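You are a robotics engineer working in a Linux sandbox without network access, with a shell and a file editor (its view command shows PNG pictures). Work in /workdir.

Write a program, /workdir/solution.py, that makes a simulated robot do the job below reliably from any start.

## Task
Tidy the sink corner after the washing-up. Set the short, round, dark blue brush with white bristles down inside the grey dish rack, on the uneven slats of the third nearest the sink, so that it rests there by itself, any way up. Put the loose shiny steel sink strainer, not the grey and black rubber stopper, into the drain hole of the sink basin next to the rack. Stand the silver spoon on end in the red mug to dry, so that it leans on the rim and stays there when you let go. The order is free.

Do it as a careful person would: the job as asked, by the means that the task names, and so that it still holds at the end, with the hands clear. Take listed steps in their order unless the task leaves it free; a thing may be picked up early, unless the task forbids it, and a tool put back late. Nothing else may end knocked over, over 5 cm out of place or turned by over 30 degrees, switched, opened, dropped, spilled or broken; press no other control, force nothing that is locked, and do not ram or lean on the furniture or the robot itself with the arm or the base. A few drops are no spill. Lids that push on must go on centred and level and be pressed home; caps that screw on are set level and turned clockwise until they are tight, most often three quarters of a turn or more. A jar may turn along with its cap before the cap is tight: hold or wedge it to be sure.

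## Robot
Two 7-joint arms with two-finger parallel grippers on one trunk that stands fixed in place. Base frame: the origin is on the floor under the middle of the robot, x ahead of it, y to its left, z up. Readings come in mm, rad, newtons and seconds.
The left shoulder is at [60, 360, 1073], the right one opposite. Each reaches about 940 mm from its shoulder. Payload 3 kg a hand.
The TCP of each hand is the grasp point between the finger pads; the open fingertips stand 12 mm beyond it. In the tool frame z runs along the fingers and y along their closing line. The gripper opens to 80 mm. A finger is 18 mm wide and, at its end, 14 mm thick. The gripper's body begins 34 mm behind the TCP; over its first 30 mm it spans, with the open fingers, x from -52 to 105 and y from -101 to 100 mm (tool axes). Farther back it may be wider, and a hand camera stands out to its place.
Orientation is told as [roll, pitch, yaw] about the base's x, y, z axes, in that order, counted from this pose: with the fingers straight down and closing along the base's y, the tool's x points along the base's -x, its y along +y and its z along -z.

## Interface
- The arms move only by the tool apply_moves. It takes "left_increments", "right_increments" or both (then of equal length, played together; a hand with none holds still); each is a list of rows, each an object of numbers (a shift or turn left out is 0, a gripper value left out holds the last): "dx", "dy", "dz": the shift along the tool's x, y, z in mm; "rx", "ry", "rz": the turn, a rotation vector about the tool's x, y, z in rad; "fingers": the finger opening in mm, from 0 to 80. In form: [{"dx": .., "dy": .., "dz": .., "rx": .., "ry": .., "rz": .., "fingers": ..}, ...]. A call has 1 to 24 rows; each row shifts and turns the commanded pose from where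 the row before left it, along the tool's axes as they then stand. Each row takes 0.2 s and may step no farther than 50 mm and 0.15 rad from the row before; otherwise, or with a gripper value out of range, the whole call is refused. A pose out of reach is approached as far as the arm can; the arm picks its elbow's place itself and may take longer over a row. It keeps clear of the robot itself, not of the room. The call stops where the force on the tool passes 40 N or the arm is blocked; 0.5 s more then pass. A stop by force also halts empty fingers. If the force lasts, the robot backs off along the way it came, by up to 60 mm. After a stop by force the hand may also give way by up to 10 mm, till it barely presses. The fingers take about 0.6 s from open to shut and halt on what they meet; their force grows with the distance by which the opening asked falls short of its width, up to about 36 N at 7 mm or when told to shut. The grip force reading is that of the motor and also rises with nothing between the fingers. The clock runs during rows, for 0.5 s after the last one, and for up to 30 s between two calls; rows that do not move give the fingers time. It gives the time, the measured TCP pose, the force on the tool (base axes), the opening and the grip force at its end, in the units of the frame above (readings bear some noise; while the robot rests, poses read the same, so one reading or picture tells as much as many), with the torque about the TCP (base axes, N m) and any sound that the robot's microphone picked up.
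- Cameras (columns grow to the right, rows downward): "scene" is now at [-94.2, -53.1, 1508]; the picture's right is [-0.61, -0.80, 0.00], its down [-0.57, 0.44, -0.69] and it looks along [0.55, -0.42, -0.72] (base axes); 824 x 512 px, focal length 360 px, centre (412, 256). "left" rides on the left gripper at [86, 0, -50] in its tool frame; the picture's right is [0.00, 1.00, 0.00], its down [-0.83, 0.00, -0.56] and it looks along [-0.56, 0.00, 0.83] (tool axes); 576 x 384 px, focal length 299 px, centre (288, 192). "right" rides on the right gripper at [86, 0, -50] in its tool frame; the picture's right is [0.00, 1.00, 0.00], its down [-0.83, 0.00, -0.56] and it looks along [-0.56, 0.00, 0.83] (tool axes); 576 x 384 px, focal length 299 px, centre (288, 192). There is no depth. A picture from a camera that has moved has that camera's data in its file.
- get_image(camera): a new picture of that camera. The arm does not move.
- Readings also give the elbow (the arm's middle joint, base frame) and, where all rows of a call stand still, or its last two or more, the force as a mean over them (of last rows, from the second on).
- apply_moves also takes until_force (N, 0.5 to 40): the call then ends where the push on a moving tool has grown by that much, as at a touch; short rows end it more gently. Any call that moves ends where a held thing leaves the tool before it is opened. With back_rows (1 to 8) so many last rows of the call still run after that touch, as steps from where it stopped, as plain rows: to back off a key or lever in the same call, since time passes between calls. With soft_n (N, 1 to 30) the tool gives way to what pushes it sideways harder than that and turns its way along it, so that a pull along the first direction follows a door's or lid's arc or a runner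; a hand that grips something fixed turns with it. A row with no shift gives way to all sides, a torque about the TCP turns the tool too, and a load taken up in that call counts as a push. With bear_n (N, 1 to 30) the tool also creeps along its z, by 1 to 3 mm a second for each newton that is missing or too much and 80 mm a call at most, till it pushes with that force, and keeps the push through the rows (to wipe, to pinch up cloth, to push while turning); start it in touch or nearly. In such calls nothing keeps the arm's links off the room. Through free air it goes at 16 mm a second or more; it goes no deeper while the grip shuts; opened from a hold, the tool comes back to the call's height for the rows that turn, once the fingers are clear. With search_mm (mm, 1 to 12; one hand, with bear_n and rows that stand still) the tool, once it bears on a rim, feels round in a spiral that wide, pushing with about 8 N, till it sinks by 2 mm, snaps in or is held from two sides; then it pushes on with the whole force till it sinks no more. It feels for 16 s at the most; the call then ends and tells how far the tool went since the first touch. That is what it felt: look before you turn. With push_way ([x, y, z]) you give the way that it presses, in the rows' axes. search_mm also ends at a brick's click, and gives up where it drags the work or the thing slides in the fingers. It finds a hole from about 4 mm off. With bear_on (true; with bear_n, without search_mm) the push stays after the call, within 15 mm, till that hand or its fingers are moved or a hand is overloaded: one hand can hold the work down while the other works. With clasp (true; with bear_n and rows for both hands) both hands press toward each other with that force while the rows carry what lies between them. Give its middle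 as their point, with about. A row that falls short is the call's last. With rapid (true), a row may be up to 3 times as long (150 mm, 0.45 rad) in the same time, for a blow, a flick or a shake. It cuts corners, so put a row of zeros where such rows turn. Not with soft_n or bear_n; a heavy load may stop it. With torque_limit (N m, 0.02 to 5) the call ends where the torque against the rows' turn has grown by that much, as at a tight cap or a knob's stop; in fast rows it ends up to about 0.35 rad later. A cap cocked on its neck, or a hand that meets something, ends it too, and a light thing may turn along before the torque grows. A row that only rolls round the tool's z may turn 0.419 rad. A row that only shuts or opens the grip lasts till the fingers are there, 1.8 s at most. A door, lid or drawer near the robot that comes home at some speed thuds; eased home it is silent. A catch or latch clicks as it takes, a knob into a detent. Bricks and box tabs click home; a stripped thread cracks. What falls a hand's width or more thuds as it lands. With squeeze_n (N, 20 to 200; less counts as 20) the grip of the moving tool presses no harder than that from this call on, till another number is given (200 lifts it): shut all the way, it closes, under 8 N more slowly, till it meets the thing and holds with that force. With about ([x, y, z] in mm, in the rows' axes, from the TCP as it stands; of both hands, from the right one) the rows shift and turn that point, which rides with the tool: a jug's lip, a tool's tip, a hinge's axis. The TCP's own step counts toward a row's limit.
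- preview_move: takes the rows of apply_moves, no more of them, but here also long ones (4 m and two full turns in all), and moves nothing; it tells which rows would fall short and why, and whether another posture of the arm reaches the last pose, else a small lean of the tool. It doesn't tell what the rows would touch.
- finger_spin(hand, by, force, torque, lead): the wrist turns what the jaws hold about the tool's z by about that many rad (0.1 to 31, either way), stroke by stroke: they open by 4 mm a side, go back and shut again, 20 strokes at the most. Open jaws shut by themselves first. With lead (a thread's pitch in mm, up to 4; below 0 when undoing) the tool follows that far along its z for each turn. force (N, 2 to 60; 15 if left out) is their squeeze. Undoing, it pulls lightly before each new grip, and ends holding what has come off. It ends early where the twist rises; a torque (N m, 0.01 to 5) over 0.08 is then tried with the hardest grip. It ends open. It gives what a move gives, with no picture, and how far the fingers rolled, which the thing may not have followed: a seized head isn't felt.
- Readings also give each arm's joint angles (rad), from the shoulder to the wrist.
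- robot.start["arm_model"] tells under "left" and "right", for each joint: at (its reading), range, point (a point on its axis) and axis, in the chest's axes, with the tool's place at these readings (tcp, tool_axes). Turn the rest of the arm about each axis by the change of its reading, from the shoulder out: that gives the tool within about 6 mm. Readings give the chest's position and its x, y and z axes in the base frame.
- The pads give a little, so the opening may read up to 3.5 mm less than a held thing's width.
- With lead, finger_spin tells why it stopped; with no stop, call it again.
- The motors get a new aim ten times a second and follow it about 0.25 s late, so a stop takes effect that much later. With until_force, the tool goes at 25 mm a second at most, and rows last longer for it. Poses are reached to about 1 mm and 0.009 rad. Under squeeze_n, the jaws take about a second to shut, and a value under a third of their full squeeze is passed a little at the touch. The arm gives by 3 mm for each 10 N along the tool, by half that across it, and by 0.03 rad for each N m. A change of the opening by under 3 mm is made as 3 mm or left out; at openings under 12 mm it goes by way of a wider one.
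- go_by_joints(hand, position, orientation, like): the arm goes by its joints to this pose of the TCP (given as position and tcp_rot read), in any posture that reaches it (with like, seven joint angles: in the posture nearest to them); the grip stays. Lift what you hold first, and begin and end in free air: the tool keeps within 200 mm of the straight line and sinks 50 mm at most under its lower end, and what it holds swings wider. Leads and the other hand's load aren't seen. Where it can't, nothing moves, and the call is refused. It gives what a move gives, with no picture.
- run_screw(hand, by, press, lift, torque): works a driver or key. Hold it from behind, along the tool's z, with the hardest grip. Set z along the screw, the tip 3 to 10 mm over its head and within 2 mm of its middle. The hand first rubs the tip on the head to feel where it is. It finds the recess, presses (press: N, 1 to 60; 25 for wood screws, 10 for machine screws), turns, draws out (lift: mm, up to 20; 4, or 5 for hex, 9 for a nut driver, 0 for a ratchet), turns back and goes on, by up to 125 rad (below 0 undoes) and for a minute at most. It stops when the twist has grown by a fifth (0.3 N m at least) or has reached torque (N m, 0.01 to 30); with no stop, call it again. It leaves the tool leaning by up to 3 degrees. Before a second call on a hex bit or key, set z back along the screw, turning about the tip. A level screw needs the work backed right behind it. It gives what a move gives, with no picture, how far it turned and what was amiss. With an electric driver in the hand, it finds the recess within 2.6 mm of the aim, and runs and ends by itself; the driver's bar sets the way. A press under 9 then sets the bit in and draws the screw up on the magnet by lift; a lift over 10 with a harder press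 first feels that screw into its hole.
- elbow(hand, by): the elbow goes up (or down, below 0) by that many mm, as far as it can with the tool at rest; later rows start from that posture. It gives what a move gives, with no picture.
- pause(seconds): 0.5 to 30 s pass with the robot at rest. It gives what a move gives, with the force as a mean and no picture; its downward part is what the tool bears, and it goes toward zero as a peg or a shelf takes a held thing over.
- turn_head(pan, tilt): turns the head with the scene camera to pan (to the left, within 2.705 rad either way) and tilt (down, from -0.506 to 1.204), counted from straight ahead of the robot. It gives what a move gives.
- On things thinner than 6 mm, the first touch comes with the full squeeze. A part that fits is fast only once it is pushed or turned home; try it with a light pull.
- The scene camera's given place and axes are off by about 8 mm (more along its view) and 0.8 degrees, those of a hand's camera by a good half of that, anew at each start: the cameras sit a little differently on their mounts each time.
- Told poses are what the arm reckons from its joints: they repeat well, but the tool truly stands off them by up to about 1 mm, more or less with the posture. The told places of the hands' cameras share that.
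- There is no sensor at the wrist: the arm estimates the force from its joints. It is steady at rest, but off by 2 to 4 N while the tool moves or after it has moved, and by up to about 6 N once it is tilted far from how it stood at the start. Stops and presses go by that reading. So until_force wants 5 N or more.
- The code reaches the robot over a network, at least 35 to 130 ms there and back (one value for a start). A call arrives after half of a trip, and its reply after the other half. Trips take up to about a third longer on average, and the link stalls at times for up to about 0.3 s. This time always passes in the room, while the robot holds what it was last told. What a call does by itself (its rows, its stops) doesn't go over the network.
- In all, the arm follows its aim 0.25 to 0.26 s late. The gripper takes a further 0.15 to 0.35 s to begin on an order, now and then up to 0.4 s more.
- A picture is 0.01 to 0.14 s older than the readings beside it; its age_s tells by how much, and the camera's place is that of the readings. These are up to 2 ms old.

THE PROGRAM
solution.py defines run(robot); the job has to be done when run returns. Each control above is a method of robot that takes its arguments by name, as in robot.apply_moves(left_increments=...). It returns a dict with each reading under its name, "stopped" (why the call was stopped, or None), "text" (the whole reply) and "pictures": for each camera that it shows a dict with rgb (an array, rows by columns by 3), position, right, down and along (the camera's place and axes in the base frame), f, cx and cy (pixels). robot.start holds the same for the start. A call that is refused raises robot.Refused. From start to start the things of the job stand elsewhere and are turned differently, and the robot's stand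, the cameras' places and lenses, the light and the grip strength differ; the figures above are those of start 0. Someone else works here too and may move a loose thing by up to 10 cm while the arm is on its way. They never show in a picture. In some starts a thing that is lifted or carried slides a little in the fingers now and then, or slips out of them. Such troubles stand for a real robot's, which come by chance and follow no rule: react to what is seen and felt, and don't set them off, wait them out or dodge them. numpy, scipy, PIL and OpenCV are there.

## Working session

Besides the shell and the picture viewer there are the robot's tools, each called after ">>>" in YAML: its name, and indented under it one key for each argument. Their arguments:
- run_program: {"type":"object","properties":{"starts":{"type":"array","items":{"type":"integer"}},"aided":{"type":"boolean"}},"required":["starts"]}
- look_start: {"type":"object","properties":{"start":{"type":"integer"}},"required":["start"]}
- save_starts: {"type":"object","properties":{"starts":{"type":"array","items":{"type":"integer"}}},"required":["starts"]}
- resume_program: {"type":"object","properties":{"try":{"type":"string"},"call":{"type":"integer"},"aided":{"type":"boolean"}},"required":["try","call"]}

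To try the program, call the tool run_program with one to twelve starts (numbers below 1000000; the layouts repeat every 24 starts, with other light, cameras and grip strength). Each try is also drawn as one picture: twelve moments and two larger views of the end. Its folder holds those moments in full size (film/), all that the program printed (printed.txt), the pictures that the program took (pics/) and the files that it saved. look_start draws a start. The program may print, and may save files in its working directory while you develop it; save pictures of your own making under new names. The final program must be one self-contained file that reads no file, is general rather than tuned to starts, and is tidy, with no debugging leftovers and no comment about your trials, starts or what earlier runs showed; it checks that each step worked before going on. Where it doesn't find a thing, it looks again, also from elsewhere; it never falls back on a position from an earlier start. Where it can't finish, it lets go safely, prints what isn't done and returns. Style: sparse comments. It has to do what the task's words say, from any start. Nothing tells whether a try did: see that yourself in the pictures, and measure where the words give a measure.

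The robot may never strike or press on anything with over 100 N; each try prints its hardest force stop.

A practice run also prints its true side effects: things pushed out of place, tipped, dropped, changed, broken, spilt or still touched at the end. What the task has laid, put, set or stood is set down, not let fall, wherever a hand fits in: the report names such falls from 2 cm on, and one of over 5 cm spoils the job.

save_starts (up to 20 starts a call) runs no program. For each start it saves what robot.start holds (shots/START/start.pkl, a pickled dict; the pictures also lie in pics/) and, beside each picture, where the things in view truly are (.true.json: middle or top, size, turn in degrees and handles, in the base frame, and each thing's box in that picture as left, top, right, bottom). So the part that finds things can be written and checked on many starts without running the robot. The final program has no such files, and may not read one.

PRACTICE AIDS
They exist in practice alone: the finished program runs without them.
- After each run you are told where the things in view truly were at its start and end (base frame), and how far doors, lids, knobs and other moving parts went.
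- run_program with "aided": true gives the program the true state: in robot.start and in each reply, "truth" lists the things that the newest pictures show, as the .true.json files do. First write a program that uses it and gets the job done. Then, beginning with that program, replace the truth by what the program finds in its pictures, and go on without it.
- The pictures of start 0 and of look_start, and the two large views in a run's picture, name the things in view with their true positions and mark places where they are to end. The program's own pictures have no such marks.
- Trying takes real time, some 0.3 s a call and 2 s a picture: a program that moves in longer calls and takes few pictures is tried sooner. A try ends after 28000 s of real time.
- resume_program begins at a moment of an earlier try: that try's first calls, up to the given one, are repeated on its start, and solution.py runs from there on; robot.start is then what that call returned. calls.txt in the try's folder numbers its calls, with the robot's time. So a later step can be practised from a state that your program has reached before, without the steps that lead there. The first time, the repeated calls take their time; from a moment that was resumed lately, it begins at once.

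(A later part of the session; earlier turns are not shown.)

```bash
cd /workdir && ls && cat src/a_motion.py && cat dev.py
```

```text
__pycache__
cal.py
dev.py
geo.py
kin.py
lib.py
m1.py
m2.py
m3.py
mont.py
ov.py
pics
runs
s1.py
s2.py
sheet.py
shots
solution.py
src
start0
tab.py
"""Tidy the sink corner: brush into the rack, strainer into the drain, spoon into the mug."""
import itertools
from collections import namedtuple

import cv2
import numpy as np
from scipy.optimize import least_squares, minimize
from scipy.spatial.transform import Rotation

UP = np.array([0.0, 0.0, 1.0])
TOOL_DOWN = np.diag([-1.0, 1.0, -1.0])
CAMERA_AT = np.array([86.0, 0.0, -50.0])
CAMERA_ALONG = np.array([-0.56, 0.0, 0.83])

# Heights of the kitchen's surfaces in mm.
COUNTER_Z = 910.0
DECK_Z = 914.0
MAT_Z = 929.0
SLATS_Z = 941.0
BASIN_Z = 753.0
MUG_RIM_Z = 1005.0
MUG_FLOOR_Z = 917.0

rng = np.random.default_rng(1)


class Trouble(Exception):
    """A step did not go as planned."""


# ---------------------------------------------------------------- geometry

def unit(v):
    v = np.asarray(v, float)
    return v / np.maximum(np.linalg.norm(v, axis=-1, keepdims=True), 1e-9)


def dot(a, b):
    return np.sum(a * b, axis=-1)


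def flat(v):
    return np.asarray(v, float) * [1, 1, 0]


def angle(a, b):
    return np.degrees(np.arccos(np.clip(dot(unit(a), unit(b)), -1, 1)))


def heading(yaw, tilt=90.0):
    """Unit vector that leans from the vertical by tilt toward yaw (degrees)."""
    yaw, tilt = np.broadcast_arrays(np.radians(yaw), np.radians(tilt))
    return np.stack([np.sin(tilt) * np.cos(yaw), np.sin(tilt) * np.sin(yaw), np.cos(tilt)], -1)


def turn(axis, degrees):
    vector = unit(axis) * np.radians(degrees)[..., None]
    return Rotation.from_rotvec(vector).as_matrix()


def apply(matrix, v):
    return np.einsum("...ij,...j->...i", matrix, v)


def across(v, axis):
    """Unit vector along the part of v that is square to axis."""
    return unit(v - dot(v, axis)[..., None] * axis)


def tool_frame(along, closing):
    along = unit(along)
    closing = across(closing, along)
    return np.stack([np.cross(closing, along), closing, np.broadcast_to(along, closing.shape)], -1)


def aim(a, b):
    """Smallest rotation that takes direction a to direction b."""
    return turn(np.cross(a, b) + [1e-9, 0, 0], angle(a, b))


def box_gap(points, low, high, rounding=0.0):
    low, high = np.array(low, np.float32), np.array(high, np.float32)
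    d = [np.abs(c - (a + b) / 2) - ((b - a) / 2 - rounding) for c, a, b in zip(points, low, high)]
    outside = np.sqrt(sum(np.maximum(c, 0) ** 2 for c in d))
    return outside + np.minimum(np.maximum(np.maximum(d[0], d[1]), d[2]), 0) - rounding


def rod_gap(points, a, b, radius):
    a = np.array(a, np.float32)
    d = np.array(b, np.float32) - a
    rel = [c - o for c, o in zip(points, a)]
    t = np.clip(sum(c * k for c, k in zip(rel, d)) / max(float(d @ d), 1e-6), 0, 1)
    return np.sqrt(sum((c - t * k) ** 2 for c, k in zip(rel, d))) - radius


class Room:
    """Obstacles; the fixed ones are measured from the middle of the drain."""

    def __init__(self, drain):
        self.drain = flat(drain)
        self.rack = self.drain + [105, 461, 0]
        self.spout = 135.0
        self.things = {}

    def tap(self, spout=None):
        out = heading(self.spout if spout is None else spout)
        foot = self.drain + [243, -189, 0]
        arc = [foot + out * 112 * (1 - np.cos(t)) + UP * (1224 + 112 * np.sin(t))
               for t in np.linspace(0, 2.95, 7)]
        line = [foot + UP * 925, foot + UP * 1060] + arc + [foot + out * 245 + UP * 1108]
        return list(zip(line, line[1:], [25] + [15] * 7 + [19]))

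    def gap(self, points, ignore=()):
        """Distance from each point to the nearest obstacle."""
        world = np.moveaxis(points, -1, 0).astype(np.float32)
        p = [c - np.float32(o) for c, o in zip(world, self.drain)]
        hollow = -box_gap(p, (-194, -174, BASIN_Z), (182, 188, 2000), 50)
        above = p[2] - np.where(p[1] < 255, DECK_Z, COUNTER_Z).astype(np.float32)
        gaps = [np.where(hollow > 0, np.hypot(hollow, np.maximum(above, 0)), above),
                343 - p[0],
                box_gap(p, (145, -520, 905), (310, 115, 922)),
                box_gap(p, (175, -520, 905), (305, 102, MAT_Z)),
                box_gap(p, (188, 128, 860), (278, 218, 949), 30),
                box_gap(p, (120, -700, 900), (345, -220, 1020)),
                box_gap(p, (-300, -2000, 900), (345, -650, 1160))]
        r = [c - np.float32(o) for c, o in zip(world, self.rack)]
        inside = box_gap(r, (-150, -160, SLATS_Z), (146, 165, 2000))
        gaps += [np.maximum(box_gap(r, (-168, -195, 900), (170, 225, 1008)), -inside),
                 box_gap(r, (-58, -5, 900), (70, 170, 985)),
                 box_gap(r, (-135, -224, 998), (150, -190, 1016)),
                 box_gap(r, (160, -200, 900), (240, -40, 1048))]
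        rods = self.tap() + [rod for name, own in self.things.items() if name not in ignore for rod in own]
        least = gaps[0]
        for gap in gaps[1:] + [rod_gap(world, *rod) for rod in rods]:
            least = np.minimum(least, gap)
        return least

    def over_top(self, points):
        """How far inside the counter's edges each point is."""
        p = points - self.drain
        return np.minimum(np.minimum(p[..., 0] + 294, 900 - p[..., 1]), p[..., 1] + 240)


# ---------------------------------------------------------------- arms

HAND_BALLS = np.array(
    [(0, y, -52, 19) for y in np.linspace(-82, 82, 9)]
    + [(0, y, -88, 22) for y in np.linspace(-76, 76, 6)]
    + [(x, y, -43, 10) for x in (-8, 8) for y in (-90, 90)]
    + [(88, 0, -66, 21), (55, 0, -84, 13), (-39, 0, -57, 20), (-39, 0, -72, 20),
       (0, -72, -124, 24), (0, 72, -124, 24), (0, 0, -126, 48), (0, 0, -165, 52),
       (0, 0, -207, 54), (0, 0, -252, 56)], float)
FINGER_BALLS = np.array([(-4, 7, 4, 7), (4, 7, 4, 7), (0, 8, -7, 9), (0, 17, -24, 10)], float)
FOREARM_BALLS = [(330, 0, 62), (280, 0, 62), (235, 0, 62), (195, 15, 60), (160, 35, 56),
                 (120, 58, 50), (80, 70, 52), (40, 78, 54), (0, 80, 56), (0, 0, 58)]


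class Arm:
    """Kinematics of one arm and a cover of balls round it, for many postures at once."""

    def __init__(self, start, side):
        model = start["arm_model"][side]
        chest, axes = np.array(start["chest position"]), np.array(start["chest axes"])
        self.side = side
        self.zero = np.array(model["at"])
        self.low, self.high = np.array(model["range"]).T
        self.points = np.array(model["point"]) @ axes + chest
        self.axes = unit(np.array(model["axis"]) @ axes)
        self.tcp = np.array(model["tcp"]) @ axes + chest
        self.rot = Rotation.from_matrix((np.array(model["tool_axes"]) @ axes).T).as_matrix()
        self.skew = np.cross(np.eye(3), self.axes[:, None])
        self.shoulder, _, upper, elbow, wrist = self.points[:5]
        back = self.axes[4] * np.sign(self.axes[4] @ (elbow - wrist))
        inward = self.axes[5] * (1 if side == "right" else -1)
        balls = [(2, self.shoulder + (upper - self.shoulder) * k, 66) for k in (0.55, 0.8)]
        balls += [(3, elbow + self.axes[3] * k, 66) for k in (-45, 45)]
        balls += [(4, wrist + back * a + inward * b, r) for a, b, r in FOREARM_BALLS]
        balls += [(5, (wrist + self.tcp - 215 * self.rot[:, 2]) / 2, 58)]
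        self.links, self.centres, self.radii = map(np.array, zip(*balls))
        self.load = np.zeros((0, 4))

    def frames(self, q):
        d = (q - self.zero)[:, :, None, None]
        turns = np.eye(3) + np.sin(d) * self.skew + (1 - np.cos(d)) * (self.skew @ self.skew)
        shifts = self.points - apply(turns, self.points)
        for i in range(1, 7):
            shifts[:, i] = shifts[:, i - 1] + apply(turns[:, i - 1], shifts[:, i])
            turns[:, i] = turns[:, i - 1] @ turns[:, i]
        return turns, shifts, apply(turns[:, 6], self.tcp) + shifts[:, 6], turns[:, 6] @ self.rot

    def tool(self, q):
        return [v[0] for v in self.frames(q[None])[2:]]

    def solve(self, p, rot, q, steps):
        """Least-motion inverse kinematics, as the robot's own follows a row."""
        for step in range(steps + 1):
            turns, shifts, at, now = self.frames(q)
            error = np.hstack([(p - at) / 1000, Rotation.from_matrix(rot @ now.swapaxes(1, 2)).as_rotvec()])
            if step == steps:
                return q, np.abs(error * [1, 1, 1, 0.2, 0.2, 0.2]).max(1) < 6e-4
            axes = apply(turns, self.axes)
            levers = at[:, None] - apply(turns, self.points) - shifts
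            jac = np.concatenate([np.cross(axes, levers) / 1000, axes], 2)
            dq = (jac @ np.linalg.solve(jac.swapaxes(1, 2) @ jac + 1e-4 * np.eye(6), error[..., None]))[..., 0]
            dq *= np.minimum(1, 0.5 / np.maximum(np.abs(dq).max(1, keepdims=True), 1e-9))
            q = np.clip(q + dq, self.low, self.high)

    def balls(self, q, width, loaded=True):
        """Centres and radii: the links, then the hand, the fingers and the load."""
        turns, shifts, at, rot = self.frames(q)
        finger = FINGER_BALLS + [0, width / 2, 0, 0]
        own = np.vstack([HAND_BALLS, finger, finger * [1, -1, 1, 1], self.load[:None if loaded else 0]])
        links = apply(turns[:, self.links], self.centres) + shifts[:, self.links]
        hand = at[:, None] + own[:, :3] @ rot.swapaxes(1, 2)
        return np.concatenate([links, hand], 1), np.r_[self.radii, own[:, 3]]

    def strain(self, q):
        """Cost of coming near the joints' stops or the stretched arm."""
        room = np.minimum(q - self.low, self.high - q)
        return (np.maximum(0.22 - room, 0) ** 2).sum(1) * 500 + np.maximum(0.85 - q[:, 3], 0) ** 2 * 150

    def postures(self, p):
        """Random postures that point toward p."""
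        n = len(p)
        q = rng.uniform([-0.5, -0.9, -1.5, 1.0, -1.2, 0.3, -3.2], [0.5, 1.1, 1.5, 2.7, 1.2, 2.0, 1.7], (n, 7))
        way = p - self.shoulder
        q[:, 0] += np.arctan2(way[:, 1], way[:, 0]) * np.sign(self.axes[0, 2]) - 0.7 * q[:, 2]
        return np.clip(q, self.low, self.high)


Plan = namedtuple("Plan", "arm x poses q cost gap")
N_LINKS = len(FOREARM_BALLS) + 5
FINGERS = slice(N_LINKS + len(HAND_BALLS), N_LINKS + len(HAND_BALLS) + 2 * len(FINGER_BALLS))


class Body:
    """Plans and makes the robot's moves."""

    def __init__(self, robot):
        self.robot = robot
        self.state = dict(robot.start)
        self.arms = {side: Arm(robot.start, side) for side in ("right", "left")}
        self.room = None

    def call(self, control, **arguments):
        try:
            reply = getattr(self.robot, control)(**arguments)
        except self.robot.Refused as refusal:
            raise Trouble(f"{control} was refused: {refusal}") from None
        self.state.update(reply)
        return reply

    def joints(self, arm):
        return np.array(self.state[f"{arm.side}_joint angles"])

    def width(self, arm):
        return self.state[f"{arm.side}_gripper_width"]

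    def pose(self, arm):
        rot = Rotation.from_euler("xyz", self.state[f"{arm.side}_tcp_rot"]).as_matrix() @ TOOL_DOWN
        return np.array(self.state[f"{arm.side}_position"]), rot

    def other(self, arm):
        return self.arms["left" if arm.side == "right" else "right"]

    def gaps(self, arm, q, width, ignore=(), loaded=True):
        """Free room round each of the arm's balls, and their centres."""
        centres, radii = arm.balls(q, width, loaded)
        gaps = self.room.gap(centres, ignore) - radii
        points = np.moveaxis(centres, -1, 0).astype(np.float32)
        own = rod_gap(points[:, :, 8:], arm.shoulder - 400 * UP, arm.shoulder + 30 * UP, 105)
        gaps[:, 8:] = np.minimum(gaps[:, 8:], own - radii[8:])
        gaps = np.minimum(gaps, rod_gap(points, (-130, 0, 700), (-130, 0, 1520), 110) - radii)
        other = self.other(arm)
        theirs, sizes = other.balls(self.joints(other)[None], 80)
        near = [0, 2, 3, 5, 8, 10, 12, 13, N_LINKS + 1, N_LINKS + 7, FINGERS.start - 3, FINGERS.start - 1]
        theirs = np.vstack([theirs[0, near], other.shoulder, other.shoulder - 150 * UP])
        for centre, size in zip(theirs, np.r_[np.maximum(sizes[near], 60), 90, 90]):
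            gaps = np.minimum(gaps, rod_gap(points, centre, centre, size + 30) - radii)
        return gaps, centres

    def choose(self, arm, bounds, build, width, ignore=(), margin=12.0, touch=0.0, effort=5, stay=0.6):
        """Search build's parameters and the arm's posture for the best chain of poses.

        build(x) gives positions, rotations and a cost; the chain runs from the pose that
        matters out into free air. touch is how much nearer than the hand the fingers may come.
        """
        low, high = np.array(bounds, float).T
        here = self.joints(arm)
        x = rng.uniform(low, high, (700, len(low)))
        q, best = None, None
        for step in range(effort):
            p, rot, cost = build(x)
            if q is None:
                q = arm.postures(p[:, 0])
                q[::3] = here
            q, ok = arm.solve(p[:, 0], rot[:, 0], q, 8 if step else 18)
            keep = np.flatnonzero(ok & np.isfinite(cost))
            if not len(keep):
                return best
            x, q, p, rot, cost = x[keep], q[keep], p[keep], rot[keep], cost[keep]
            outer, least = q, np.full(len(q), np.inf)
            for k in range(p.shape[1]):
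                if k:
                    before = outer
                    outer, ok = arm.solve(p[:, k], rot[:, k], outer, 3)
                    cost = cost + 500 * ~ok + 60 * np.maximum(np.abs(outer - before).max(1) - 0.35, 0)
                last = k == p.shape[1] - 1
                gaps = self.gaps(arm, outer, width, () if last else ignore, loaded=last)[0]
                if not last:
                    gaps[:, FINGERS] += touch
                gap = gaps.min(1)
                least = np.minimum(least, gap)
                cost = cost + arm.strain(outer) / p.shape[1]
            cost = cost + 20 * np.maximum(1 - least / margin, 0) ** 2 + 0.3 * np.maximum(25 - gap, 0)
            cost = cost + stay * np.linalg.norm((outer - here) * [1, 1, 1, 1, 1, 1, 0.5], axis=1)
            order = np.argsort(cost)[:24]
            i = order[0]
            if least[i] > 0 and cost[i] < 300 and (best is None or cost[i] < best.cost):
                best = Plan(arm, x[i], list(zip(p[i], rot[i])), outer[i], cost[i], least[i])
            parents = order[(rng.random(220) ** 2 * len(order)).astype(int)]
            spread = 0.72 ** step * rng.random((220, 1))
            x = np.clip(x[parents] + rng.normal(size=(220, len(low))) * (high - low) * 0.2 * spread, low, high)
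            q = np.clip(q[parents] + rng.normal(size=(220, 7)) * 0.5 * spread, arm.low, arm.high)
        return best

    def route(self, arm, goal, width):
        """Joint-space path with two corners that keeps clear and keeps a load low over the counter."""
        start = self.joints(arm)
        t = np.linspace(0, 1, 14)[1:, None]

        def rate(corners):
            n = len(corners)
            ends = np.concatenate([np.tile(start, (n, 1, 1)), corners, np.tile(goal, (n, 1, 1))], 1)
            legs = np.diff(ends, axis=1)
            q = (ends[:, :-1, None] + legs[:, :, None] * t).reshape(-1, 7)
            gaps, centres = self.gaps(arm, q, width)
            gap = gaps.min(1).reshape(n, -1)
            centres = centres.reshape(n, gap.shape[1], -1, 3)
            hops = np.linalg.norm(np.diff(centres[:, :, N_LINKS:FINGERS.start:4], axis=1), axis=-1).max(-1)
            hops = np.pad(hops, ((0, 0), (1, 0)), "edge")
            cost = 3 * np.abs(legs).max(2).sum(1) + hops.sum(1) / 150
            cost += (np.maximum(35 + hops / 4 - gap, 0) ** 2 * (hops + 3)).sum(1) / 2500
            if len(arm.load):
                load = centres[:, :, FINGERS.stop:].mean(2)
                risk = np.maximum(110 - self.room.over_top(load), 0) + np.maximum(load[..., 2] - 1080, 0)
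                cost += (risk * hops).sum(1) / 2500
            least = (gap - hops / 8).min(1)
            return cost + 6 * np.maximum(4 - least, 0), least

        straight = start + (goal - start) * np.array([[1 / 3], [2 / 3]])
        cost, least = rate(straight[None])
        if least[0] > 25 and not len(arm.load):
            return [goal]
        low, high = arm.low + 0.15, arm.high - 0.15
        for wide in (0.35, 0.6, 0.9):
            pool = np.clip(straight + rng.normal(size=(90, 2, 7)) * wide * rng.random((90, 1, 1)), low, high)
            pool[0] = straight
            for step in range(9):
                cost, least = rate(pool)
                order = np.argsort(cost)[:6]
                corners, free = pool[order[0]], least[order[0]]
                noise = rng.normal(size=(40, 2, 7)) * wide * 0.8 ** step * rng.random((40, 1, 1))
                pool = np.clip(pool[order[rng.integers(0, 6, 40)]] + noise, low, high)
                pool[0] = corners
            if free > 0:
                return [*corners, goal]
        raise Trouble(f"no clear way for the {arm.side} arm")

    def travel(self, arm, goal):
        """Go to a posture through free air."""
        for corner in self.route(arm, goal, self.width(arm)):
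            start = self.joints(arm)
            hops = int(np.abs((corner - start) * [1, 1, 1, 1, 0.7, 0.7, 0.4]).max() / 0.6) + 1
            for k in range(1, hops + 1):
                q = start + (corner - start) * k / hops
                p, rot = arm.tool(q)
                rpy = Rotation.from_matrix(rot @ TOOL_DOWN).as_euler("xyz")
                reply = self.call("go_by_joints", hand=arm.side, position=p.tolist(),
                                  orientation=rpy.tolist(), like=q.tolist())
                if reply["stopped"]:
                    raise Trouble(reply["stopped"])

    def move(self, arm, poses, step=30.0, touch=None):
        """Straight moves through the poses; with touch, tells whether that force ended them."""
        p, rot = self.pose(arm)
        rows = []
        for goal, goal_rot in poses:
            spin = Rotation.from_matrix(rot.T @ goal_rot).as_rotvec()
            n = int(max(np.linalg.norm(goal - p) / step, np.linalg.norm(spin) / min(step / 250, 0.14))) + 1
            for _ in range(n):
                rows.append(dict(zip(("dx", "dy", "dz", "rx", "ry", "rz"),
                                     (np.r_[rot.T @ (goal - p), spin] / n).tolist())))
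                rot = rot @ Rotation.from_rotvec(spin / n).as_matrix()
            p = goal
        options = {"until_force": touch} if touch else {}
        for first in range(0, len(rows), 24):
            reply = self.call("apply_moves", **{f"{arm.side}_increments": rows[first:first + 24]}, **options)
            if reply["stopped"]:
                if touch:
                    return True
                raise Trouble(reply["stopped"])
        return False

    def shift(self, arm, by, **options):
        p, rot = self.pose(arm)
        return self.move(arm, [(p + by, rot)], **options)

    def grip(self, arm, width, **options):
        rows = [{"fingers": float(np.clip(width, 0, 80))}, {}, {}]
        self.call("apply_moves", **{f"{arm.side}_increments": rows}, **options)
        return self.width(arm)

    def approach(self, plan):
        """Go to the free end of a plan's chain."""
        self.travel(plan.arm, plan.q)
import sys,pickle,time
sys.path.insert(0,'/workdir/src')
exec(open('/workdir/src/a_motion.py').read())
def truth(r): return {t['name']+('' if 'centre' in t else '_top'):t for t in r['truth']}
def chain(p,rot,first,second,lengths=(10,28,28,28)):
    a,b,c,d=lengths
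    P=np.stack([p,p+a*first,p+b*first,p+b*first+c*second,p+b*first+(c+d)*second],1)
    return P,np.repeat(rot[:,None],5,1)
def brush_grasp(b,arm,C,a):
    top=across(UP,a)
    def build(x):
        roll,lean,flip,skew,short,lift=x.T[:6]
        back=apply(turn(a,roll),top); closing=np.cross(a,back)*np.sign(flip)[:,None]
        along=-apply(turn(np.cross(a,back),lean),back)
        rot=turn(back,skew)@tool_frame(along,closing)
        p=C-13*a+back*short[:,None]
        first=across(-rot[:,:,2]+UP*lift[:,None],rot[:,:,1])
        P,R=chain(p,rot,first,unit(first+x[:,6:]),(15,40,25,25))
        return P,R,(lean/18)**2+(skew/6)**2+(short/3)**2
    return b.choose(arm,[(-50,50),(-50,50),(-1,1),(-15,15),(0,6),(0,1),(-1,1),(-1,1),(-.5,1)],build,72,ignore=['brush'],touch=9,effort=9)
def knob_grasp(b,arm,C,a,easy=50,most=80):
    u=across(UP+[1e-3,0,0],a)
    def build(x):
        beta,round_,flip,lift=x.T[:4]
        side=apply(turn(a,round_),u); closing=np.cross(a,side)
        back=apply(turn(closing,beta),a)
        rot=tool_frame(-back,closing*np.sign(flip)[:,None])
        p=C+23.5*a+back*2+np.cross(back,closing)*-2*np.sin(np.radians(beta))[:,None]
        first=unit(back+a*lift[:,None])
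        P,R=chain(p,rot,first,unit(first+x[:,4:]))
        return P,R,(np.maximum(beta-easy,0)/5)**2+beta/20
    return b.choose(arm,[(0,most),(-180,180),(-1,1),(0,.5),(-1,1),(-1,1),(-.5,1)],build,32,ignore=['strainer'],touch=9,effort=12,margin=10)
if __name__=='__main__':
    class Fake: pass
    f=Fake(); f.start=pickle.load(open('/workdir/shots/7/start.pkl','rb')); b=Body(f); arm=b.arms['right']
    b.state['left_joint angles']=[0.157, -0.834, -0.452, 2.384, -0.326, 1.539, -0.15]
    b.state['right_joint angles']=[0.086, -0.9, 0.026, 2.5, 0.017, 1.538, 0.105]
    for D in [(509,-349),(509,-599),(559,-199),(559,-549),(609,-349),(659,-299),(659,-399)]:
        b.room=Room([*D,0]); D=b.room.drain
        S=D+[262,-46,951]; sa=unit([16,3,16.9]); B=D+[258,47.5,958]; ba=unit([-.1,-1,0])
        b.room.things={'strainer':[(S+10*sa,S+10*sa,40)],'brush':[(B-25*ba,B+15*ba,31)]}
        t=time.time(); p=brush_grasp(b,arm,B,ba)
        print(D,'brush',p and (p.x[:6].round(1),p.q.round(2),round(p.cost,1),round(p.gap,1)),round(time.time()-t,1))
        del b.room.things['brush']
        t=time.time(); p=knob_grasp(b,arm,S,sa)
        print(D,'knob ',p and (p.x[:4].round(1),p.q.round(2),round(p.cost,1),round(p.gap,1)),round(time.time()-t,1))
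        t=time.time()
        try: print(len(b.route(arm,p.q,32)),round(time.time()-t,1))
        except Exception as e: print(e)
```

```bash
cd /workdir && cat geo.py cal.py ov.py sheet.py tab.py solution.py; ls runs; cat shots/0/pics/000_scene.true.json
```

```text
import json,numpy as np,cv2
def load(f):
    f=f.replace('.png','')
    c=json.load(open(f+'.json')); c={k:(np.array(v) if isinstance(v,list) else v) for k,v in c.items()}
    c['rgb']=cv2.imread(f+'.png')[:,:,::-1].copy(); return c
def ray(c,u,v):
    d=c['along']+c['right']*(u-c['cx'])/c['f']+c['down']*(v-c['cy'])/c['f']; return d/np.linalg.norm(d)
def proj(c,P):
    d=np.asarray(P,float)-c['position']; z=d@c['along']
    return np.stack([c['cx']+c['f']*(d@c['right'])/z,c['cy']+c['f']*(d@c['down'])/z],-1)
def onz(c,u,v,z):
    d=ray(c,u,v); return c['position']+d*(z-c['position'][2])/d[2]
def tri(obs):
    A=np.zeros((3,3));b=np.zeros(3)
    for c,u,v in obs:
        d=ray(c,u,v); M=np.eye(3)-np.outer(d,d); A+=M;b+=M@c['position']
    P=np.linalg.solve(A,b)
    return P.round(1),[np.round(proj(c,P)-(u,v),1).tolist() for c,u,v in obs]
def ortho(c,z,x0,x1,y0,y1,s=1.):
    xs=np.arange(x1,x0,-s); ys=np.arange(y1,y0,-s)
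    X,Y=np.meshgrid(xs,ys,indexing='ij'); uv=proj(c,np.stack([X,Y,X*0+z],-1)).astype(np.float32)-0.5
    return cv2.remap(c['rgb'],uv[...,0],uv[...,1],cv2.INTER_CUBIC)
import numpy as np,cv2,itertools
from geo import *
from scipy.optimize import least_squares
from scipy.spatial.transform import Rotation as Rot
def fix(c,x):
    A=np.array([c['right'],c['down'],c['along']]).T; U,_,V=np.linalg.svd(A); A=U@V
    B=A@Rot.from_rotvec(x[3:6]/1000).as_matrix()
    return {**c,'position':c['position']+A@x[:3],'right':B[:,0],'down':B[:,1],'along':B[:,2]}
def rays(c,uv):
    d=c['along']+np.outer(uv[:,0]-c['cx'],c['right'])/c['f']+np.outer(uv[:,1]-c['cy'],c['down'])/c['f']; return d/np.linalg.norm(d,axis=1)[:,None]
def plane(c,uv,z):
    d=rays(c,uv); return c['position']+d*((z-c['position'][2])/d[:,2])[:,None]
def calib(P,mid,z=910,half=160):
    s=.8; O=[]
    for c in P:
        o=ortho(c,z,mid[0]-half,mid[0]+half,mid[1]-half,mid[1]+half,s); g=cv2.cvtColor(o,cv2.COLOR_RGB2GRAY).astype(np.float32)
        ok=cv2.erode((g>0).astype(np.uint8),np.ones((15,15)))
        O.append((np.clip((cv2.GaussianBlur(g,(0,0),1)+5)/(cv2.GaussianBlur(g,(0,0),5)+5)-1,-.08,.08),ok))
    M=[]; w=20; r=20; n=O[0][0].shape[0]
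    W=lambda i,j:np.array([mid[0]+half-i*s,mid[1]+half-j*s,z])
    for a,b in itertools.combinations(range(len(P)),2):
        m=[]
        for i in range(w+r,n-w-r,24):
            for j in range(w+r,n-w-r,24):
                if not O[a][1][i-w:i+w+1,j-w:j+w+1].all() or not O[b][1][i,j]: continue
                S=cv2.matchTemplate(O[b][0][i-w-r:i+w+r+1,j-w-r:j+w+r+1],O[a][0][i-w:i+w+1,j-w:j+w+1],cv2.TM_CCOEFF_NORMED)
                u,v=np.unravel_index(S.argmax(),S.shape)
                if S[u,v]<.6 or not(0<u<2*r and 0<v<2*r): continue
                T=S.copy(); T[max(u-4,0):u+5,max(v-4,0):v+5]=0
                if T.max()>.7*S[u,v]: continue
                sub=lambda l,c,h:.5*(l-h)/(l-2*c+h)
                m.append((proj(P[a],W(i,j)),proj(P[b],W(i+u-r+sub(*S[u-1:u+2,v]),j+v-r+sub(*S[u,v-1:v+2])))))
        if m: M.append((a,b,np.array(m)))
    def res(x):
        Q=[fix(c,x) for c in P]
        return np.concatenate([(plane(Q[a],m[:,0],x[6])-plane(Q[b],m[:,1],x[6]))[:,:2].ravel() for a,b,m in M]+[x[:3]/5*.5,x[3:6]/8*.5])
    o=least_squares(res,np.r_[np.zeros(6),z],loss='soft_l1',f_scale=.5)
    print([(a,b,len(m)) for a,b,m in M],'med res',np.median(np.abs(res(np.r_[np.zeros(6),z]))).round(2),np.median(np.abs(o.fun)).round(2),o.x.round(2))
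    return o.x
if __name__=='__main__':
    P=[load(f'runs/005_start7/pics/{n}_right') for n in ('006','008','011','013')]
    x=calib(P,(339,131)); np.save('/tmp/x7.npy',x)
    calib(P[:3],(339,131));calib(P[1:],(339,131));calib(P[:2],(339,131))
    P=[load(f'runs/004_start7/pics/{n}_left') for n in ('025','027','030')]
    calib(P,(300,230))
from cal import *
from kin import unit
def circ(C,a,h,r,n=60):
    u=unit(np.cross(a,[0.01,0.02,1])); v=np.cross(a,u); t=np.linspace(0,2*np.pi,n)[:,None]
    return C+a*h+r*(u*np.cos(t)+v*np.sin(t))
def crop(c,C,curves,half=55,size=560,g=.6):
    uv=proj(c,C); z=(C-c['position'])@c['along']; s=size/(2*half*c['f']/z)
    M=np.array([[-s,0,size/2+s*(uv[0]-.5)],[0,-s,size/2+s*(uv[1]-.5)]])
    im=cv2.warpAffine((255*(c['rgb'][:,:,::-1]/255.)**g).astype(np.uint8),M,(size,size),flags=cv2.INTER_CUBIC)
    for P in curves:
        for p in (proj(c,P)-.5)@M[:,:2].T+M[:,2]: cv2.circle(im,(int(round(p[0])),int(round(p[1]))),1,(0,255,0),-1)
    return im
if __name__=='__main__':
    x=np.load('/tmp/x7.npy')
    A=(np.array([769,-393,951.]),unit([16,3.6,16.9])); B=(np.array([771,-395,951.]),unit([16,3,16.9]))
    ims=[]
    for f,(C,a) in [('005_start7/pics/023',A),('005_start7/pics/029',A),('005_start7/pics/031',A),('005_start7/pics/020',B),('004_start7/pics/020',B),('005_start7/pics/016',B)]:
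        c=fix(load(f'runs/{f}_right'),x)
        ims.append(crop(c,C,[circ(C,a,h,r,n) for h,r,n in [(16,38.5,70),(4,36,50),(-7,22,30),(23.5,7,16),(28,0,2),(-28,2,8)]]))
    cv2.imwrite('/tmp/a.png',np.vstack([np.hstack(ims[:3]),np.hstack(ims[3:])]))
import sys,cv2,numpy as np,glob
def sheet(fs,out='/tmp/a.png',cols=3,flip=True,scale=1):
    ims=[]
    for f in fs:
        im=cv2.imread(f)
        if 'scene' in f: im=cv2.resize(im,(576,384),interpolation=cv2.INTER_AREA)
        elif flip: im=im[::-1,::-1].copy()
        if scale!=1: im=cv2.resize(im,None,fx=scale,fy=scale,interpolation=cv2.INTER_CUBIC)
        cv2.putText(im,f.split('/')[-1][:-4],(5,15),0,0.5,(0,255,0),1)
        ims.append(im)
    while len(ims)%cols: ims.append(ims[0]*0)
    cv2.imwrite(out,np.vstack([np.hstack(ims[i:i+cols]) for i in range(0,len(ims),cols)]))
if __name__=='__main__':
    sheet(sys.argv[2:],cols=int(sys.argv[1]))
import json,pickle,sys
for s in range(40):
    T={}
    for c in ['scene','left','right']:
        for t in json.load(open(f'shots/{s}/pics/000_{c}.true.json'))['things']:
            T[t['name']+('' if 'centre' in t else '_top')]=t
    d=pickle.load(open(f'shots/{s}/start.pkl','rb'))
    def f(n):
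        t=T.get(n)
        if not t: return '--'
        return f"{[int(x) for x in t.get('centre',t.get('top'))]} y{t.get('yaw')} t{t.get('tilt','')}"
    print(s,'BR',f('palm brush'),'ST',f('basket strainer'),[int(x) for x in T['basket strainer']['handles'][0]] if 'basket strainer' in T else '','SP',f('spoon'),'MUG',f('mug'))
for s in range(40):
    T={}
    for c in ['scene','left','right']:
        for t in json.load(open(f'shots/{s}/pics/000_{c}.true.json'))['things']:
            T[t['name']+('' if 'centre' in t else '_top')]=t
    d=pickle.load(open(f'shots/{s}/start.pkl','rb'))
    print(s,'RK',f('dish rack'),f('dish rack_top'),'DR',f('basket drain hole_top'),'head',f('pull-down spray head'),T.get('tap spout',{}).get('now'),d['left_position'],d['right_position'],d['head pan, tilt'])
import sys,os
sys.path.insert(0,'/workdir')
from lib import *
def run(robot):
    T=truth(robot.start); b=setup(robot,T['basket drain hole_top']['top']); D=b.D
    b.go('right',[((400,-330,1230),ori(0,0))])
    b.go('left',[((420,300,1230),ori(0,0))])
    cam=np.array([86,0,-50]); al=np.array([-.56,0,.83])
    S=D+(-170,560,910)
    for yaw,tilt,d in [(0,-15,290),(-60,-10,290),(-110,0,290),(-50,15,300)]:
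        R=ori(yaw,tilt); safe(b,'left',S-R@(cam+al*d),R); b.pic('left')
    b.go('left',[((420,110,1230),ori(-90,56))])
    b.go('right',[((420,-90,1080),ori(0,0))]); b.pic('left'); b.log.append(('pose',b.pose('right')))
    b.go('right',[((420,-70,1080),ori(90,0))]); b.pic('left'); b.log.append(('pose',b.pose('right')))
    b.go('right',[((420,-10,1100),ori(-90,0))],fingers=30); b.pic('left'); b.log.append(('pose',b.pose('right')))
    b.go('right',[((420,-250,1200),ori(0,0))],fingers=80)
    b.go('left',[((420,300,1230),ori(0,0))])
    k=b.k['right']
    for q in ([0.5,-.3,-.6,2.1,0,1.3,0],[0.6,-.1,-.9,2.2,0.3,1.1,-.3],[0.6,.2,-1.1,2.3,0.6,0.8,-.3],[0.,-.7,0,2.3,0,1.5,-2.5],[0.,-.7,0,2.3,0,1.5,0]):
        p,R,_=k.fk(q); t=b.last['t']; print('clear',clear(k,b.env,q))
        try:
            r=b.upd(robot.go_by_joints(hand='right',position=list(map(float,p)),orientation=list(map(float,R2rpy(R))),like=q))
            print(q,r['right_joint angles'],r['t']-t,np.round(r['right_position']-p,1),r['stopped'],r['text'][:100].replace('\n',' | '))
        except robot.Refused as e: print('refused',e)
    r=b.upd(robot.elbow(hand='right',by=-50)); print(r['text'])
    print(robot.preview_move(right_increments=[dict(dx=-700)]))
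    b.save()
003_start2
004_start7
005_start7
006_start4
{"time_s": 0.0, "things": [{"name": "palm brush", "centre": [817.0, -502.0, 958.0], "size": [59.0, 59.0, 83.0], "yaw": -6.0, "tilt": 90, "foot_top_z": [921.0, 994.0], "box": [329, 126, 362, 153]}, {"name": "dish rack", "top": [669.0, -186.0, 941.0], "size": [150.0, 280.0], "yaw": -90.0}, {"name": "basket strainer", "centre": [821.0, -595.0, 951.0], "size": [78.0, 76.0, 56.0], "yaw": -89.0, "tilt": 44, "foot_top_z": [900.0, 1003.0], "handles": [[837.0, -592.0, 968.0]], "box": [357, 119, 380, 141]}, {"name": "basket drain hole", "top": [558.0, -549.0, 728.0], "size": [84.0, 84.0], "yaw": -90.0}, {"name": "spoon", "centre": [381.0, -22.0, 919.0], "size": [189.0, 39.0, 18.0], "yaw": -10.0, "tilt": 0, "foot_top_z": [910.0, 928.0], "handles": [[355.0, -17.0, 918.0]], "box": [230, 290, 261, 372]}, {"name": "red mug", "top": [389.0, -186.0, 917.0], "size": [51.0, 51.0], "yaw": 80.0}, {"name": "pull-down spray head", "centre": [636.0, -569.0, 1147.0], "handles": [[638.0, -571.0, 1161.0]], "moves": "slides", "axis": [-0.15, 0.12, -0.98], "now": -0.0, "shut_open": [0.0, 75.0]}, {"name": "mug", "centre": [392.0, -168.0, 957.0], "size": [116.0, 78.0, 95.0], "yaw": 80.0, "tilt": 0, "foot_top_z": [910.0, 1005.0], "handles": [[402.0, -116.0, 965.0]], "box": [279, 242, 341, 300]}, {"name": "dish rack", "centre": [689.0, -86.0, 979.0], "size": [443.0, 383.0, 138.0], "yaw": -90.0, "tilt": 0, "foot_top_z": [910.0, 1047.0], "box": [90, 134, 339, 326]}, {"name": "tea towel", "centre": [481.0, 225.0, 913.0], "corners": [[606.0, 134.0, 911.0], [606.0, 310.0, 919.0], [355.0, 315.0, 911.0], [357.0, 136.0, 911.0]], "top_z": 925.0, "own_corners": [[355.0, 315.0, 911.0], [353.0, 309.0, 913.0], [363.0, 310.0, 914.0], [364.0, 313.0, 916.0]], "lies_open":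 0.26, "box": [24, 295, 162, 462]}, {"name": "tap spout", "centre": [741.0, -671.0, 1252.0], "handles": [[649.0, -580.0, 1235.0]], "moves": "turns", "axis": [0.0, 0.03, 1.0], "pivot": [802.0, -738.0, 1070.0], "now": -45.1, "shut_open": [-45.0, 48.0], "box": [389, 39, 412, 63]}]}
```

View /workdir/start0/pics/000_scene.png

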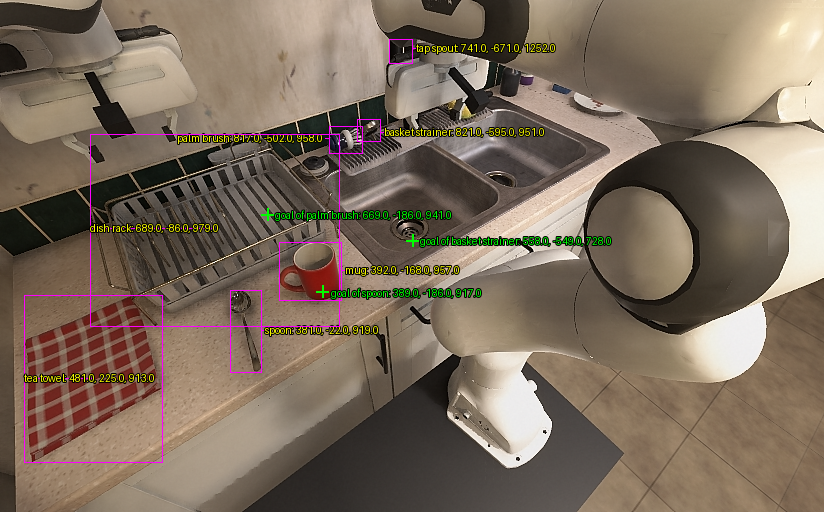

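```bash
cd /workdir && ls runs/005_start7/pics/*.png | tr '\n' ' ' && python3 sheet.py 3 runs/005_start7/pics/0{16,20,23,29,31}_right.png runs/005_start7/pics/006_right.png && python3 tab.py | head -24
```

```text
runs/005_start7/pics/000_left.png runs/005_start7/pics/000_right.png runs/005_start7/pics/000_scene.png runs/005_start7/pics/006_right.png runs/005_start7/pics/008_right.png runs/005_start7/pics/011_right.png runs/005_start7/pics/013_right.png runs/005_start7/pics/016_right.png runs/005_start7/pics/020_right.png runs/005_start7/pics/023_right.png runs/005_start7/pics/024_right.png runs/005_start7/pics/029_right.png runs/005_start7/pics/031_right.png 0 BR [817, -502, 958] y-6.0 t90 ST [821, -595, 951] y-89.0 t44 [837, -592, 968] SP [381, -22, 919] y-10.0 t0 MUG [392, -168, 957] y80.0 t0
1 BR [767, -451, 958] y-6.0 t90 ST [771, -545, 951] y-89.0 t44 [787, -542, 968] SP [293, 5, 919] y10.0 t0 MUG [340, -142, 957] y114.0 t0
2 BR [817, -152, 958] y-6.0 t90 ST [821, -245, 951] y-89.0 t44 [837, -242, 968] SP [369, 368, 919] y-160.0 t0 MUG [350, 107, 957] y72.0 t0
3 BR [767, -552, 958] y-6.0 t90 ST [771, -645, 951] y-89.0 t44 [787, -642, 968] SP [337, -28, 919] y-174.0 t0 MUG [249, -244, 957] y84.0 t0
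4 BR [917, -252, 958] y-6.0 t90 ST [921, -345, 951] y-89.0 t44 [937, -342, 968] SP [484, 241, 919] y117.0 t0 MUG [413, 7, 957] y-68.0 t0
5 BR [867, -301, 958] y-6.0 t90 ST [871, -395, 951] y-89.0 t44 [887, -392, 968] SP [400, 268, 919] y-168.0 t0 MUG [386, 45, 957] y66.0 t0
6 BR [767, -452, 958] y-6.0 t90 ST [771, -545, 951] y-89.0 t44 [787, -542, 968] SP [273, 51, 919] y-103.0 t0 MUG [339, -123, 957] y-23.0 t0
7 BR [767, -301, 958] y-6.0 t90 ST [771, -395, 951] y-89.0 t44 [787, -392, 968] SP [286, 234, 919] y-23.0 t1 MUG [310, 39, 957] y-53.0 t0
8 BR [767, -501, 958] y-6.0 t90 ST [771, -595, 951] y-89.0 t44 [787, -592, 968] SP [328, -80, 919] y21.0 t0 MUG [310, -247, 957] y102.0 t0
9 BR [817, -352, 958] y-6.0 t90 ST [821, -445, 951] y-89.0 t44 [837, -442, 968] SP [340, 171, 919] y-6.0 t0 MUG [320, -49, 957] y-144.0 t0
10 BR [767, -502, 958] y-6.0 t90 ST [771, -595, 951] y-89.0 t44 [787, -592, 968] SP [298, -34, 919] y161.0 t0 MUG [344, -225, 957] y65.0 t0
11 BR [767, -401, 958] y-6.0 t90 ST [771, -495, 951] y-89.0 t44 [787, -492, 968] SP [292, 139, 919] y154.0 t0 MUG [269, -151, 957] y126.0 t0
12 BR [817, -451, 958] y-6.0 t90 ST [821, -545, 951] y-89.0 t44 [837, -542, 968] SP [384, 106, 919] y18.0 t0 MUG [350, -155, 957] y52.0 t0
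13 BR [767, -551, 958] y-6.0 t90 ST [771, -645, 951] y-89.0 t44 [787, -642, 968] SP [301, -6, 919] y38.0 t0 MUG [293, -266, 957] y-66.0 t0
14 BR [917, -351, 958] y-6.0 t90 ST [921, -445, 951] y-89.0 t44 [937, -442, 968] SP [418, 243, 919] y-93.0 t0 MUG [436, -52, 957] y-87.0 t0
15 BR [767, -502, 958] y-6.0 t90 ST [771, -595, 951] y-89.0 t44 [787, -592, 968] SP [336, 30, 919] y159.0 t0 MUG [260, -110, 957] y170.0 t0
16 BR [767, -301, 958] y-6.0 t90 ST [771, -395, 951] y-89.0 t44 [787, -392, 968] SP [345, 154, 919] y71.0 t0 MUG [299, -26, 957] y130.0 t0
17 BR [867, -301, 958] y-6.0 t90 ST [871, -395, 951] y-89.0 t44 [887, -392, 968] SP [452, 177, 919] y-110.0 t0 MUG [397, -17, 957] y93.0 t0
18 BR [917, -352, 958] y-6.0 t90 ST [921, -445, 951] y-89.0 t44 [937, -442, 968] SP [481, 79, 919] y60.0 t0 MUG [461, -107, 957] y35.0 t0
19 BR [767, -502, 958] y-6.0 t90 ST [771, -595, 951] y-89.0 t44 [787, -592, 968] SP [313, -4, 919] y72.0 t0 MUG [315, -207, 957] y-172.0 t0
20 BR [767, -301, 958] y-6.0 t90 ST [771, -395, 951] y-89.0 t44 [787, -392, 968] SP [305, 212, 919] y82.0 t0 MUG [291, -49, 957] y76.0 t0
21 BR [767, -301, 958] y-6.0 t90 ST [771, -395, 951] y-89.0 t44 [787, -392, 968] SP [320, 119, 919] y134.0 t0 MUG [320, -48, 957] y-90.0 t0
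22 BR [817, -451, 958] y-6.0 t90 ST [821, -545, 951] y-89.0 t44 [837, -542, 968] SP [375, -13, 919] y146.0 t0 MUG [336, -170, 957] y-99.0 t0
23 BR [817, -152, 958] y-6.0 t90 ST [821, -245, 951] y-89.0 t44 [837, -242, 968] SP [343, 261, 919] y178.0 t0 MUG [376, 94, 957] y168.0 t0
```

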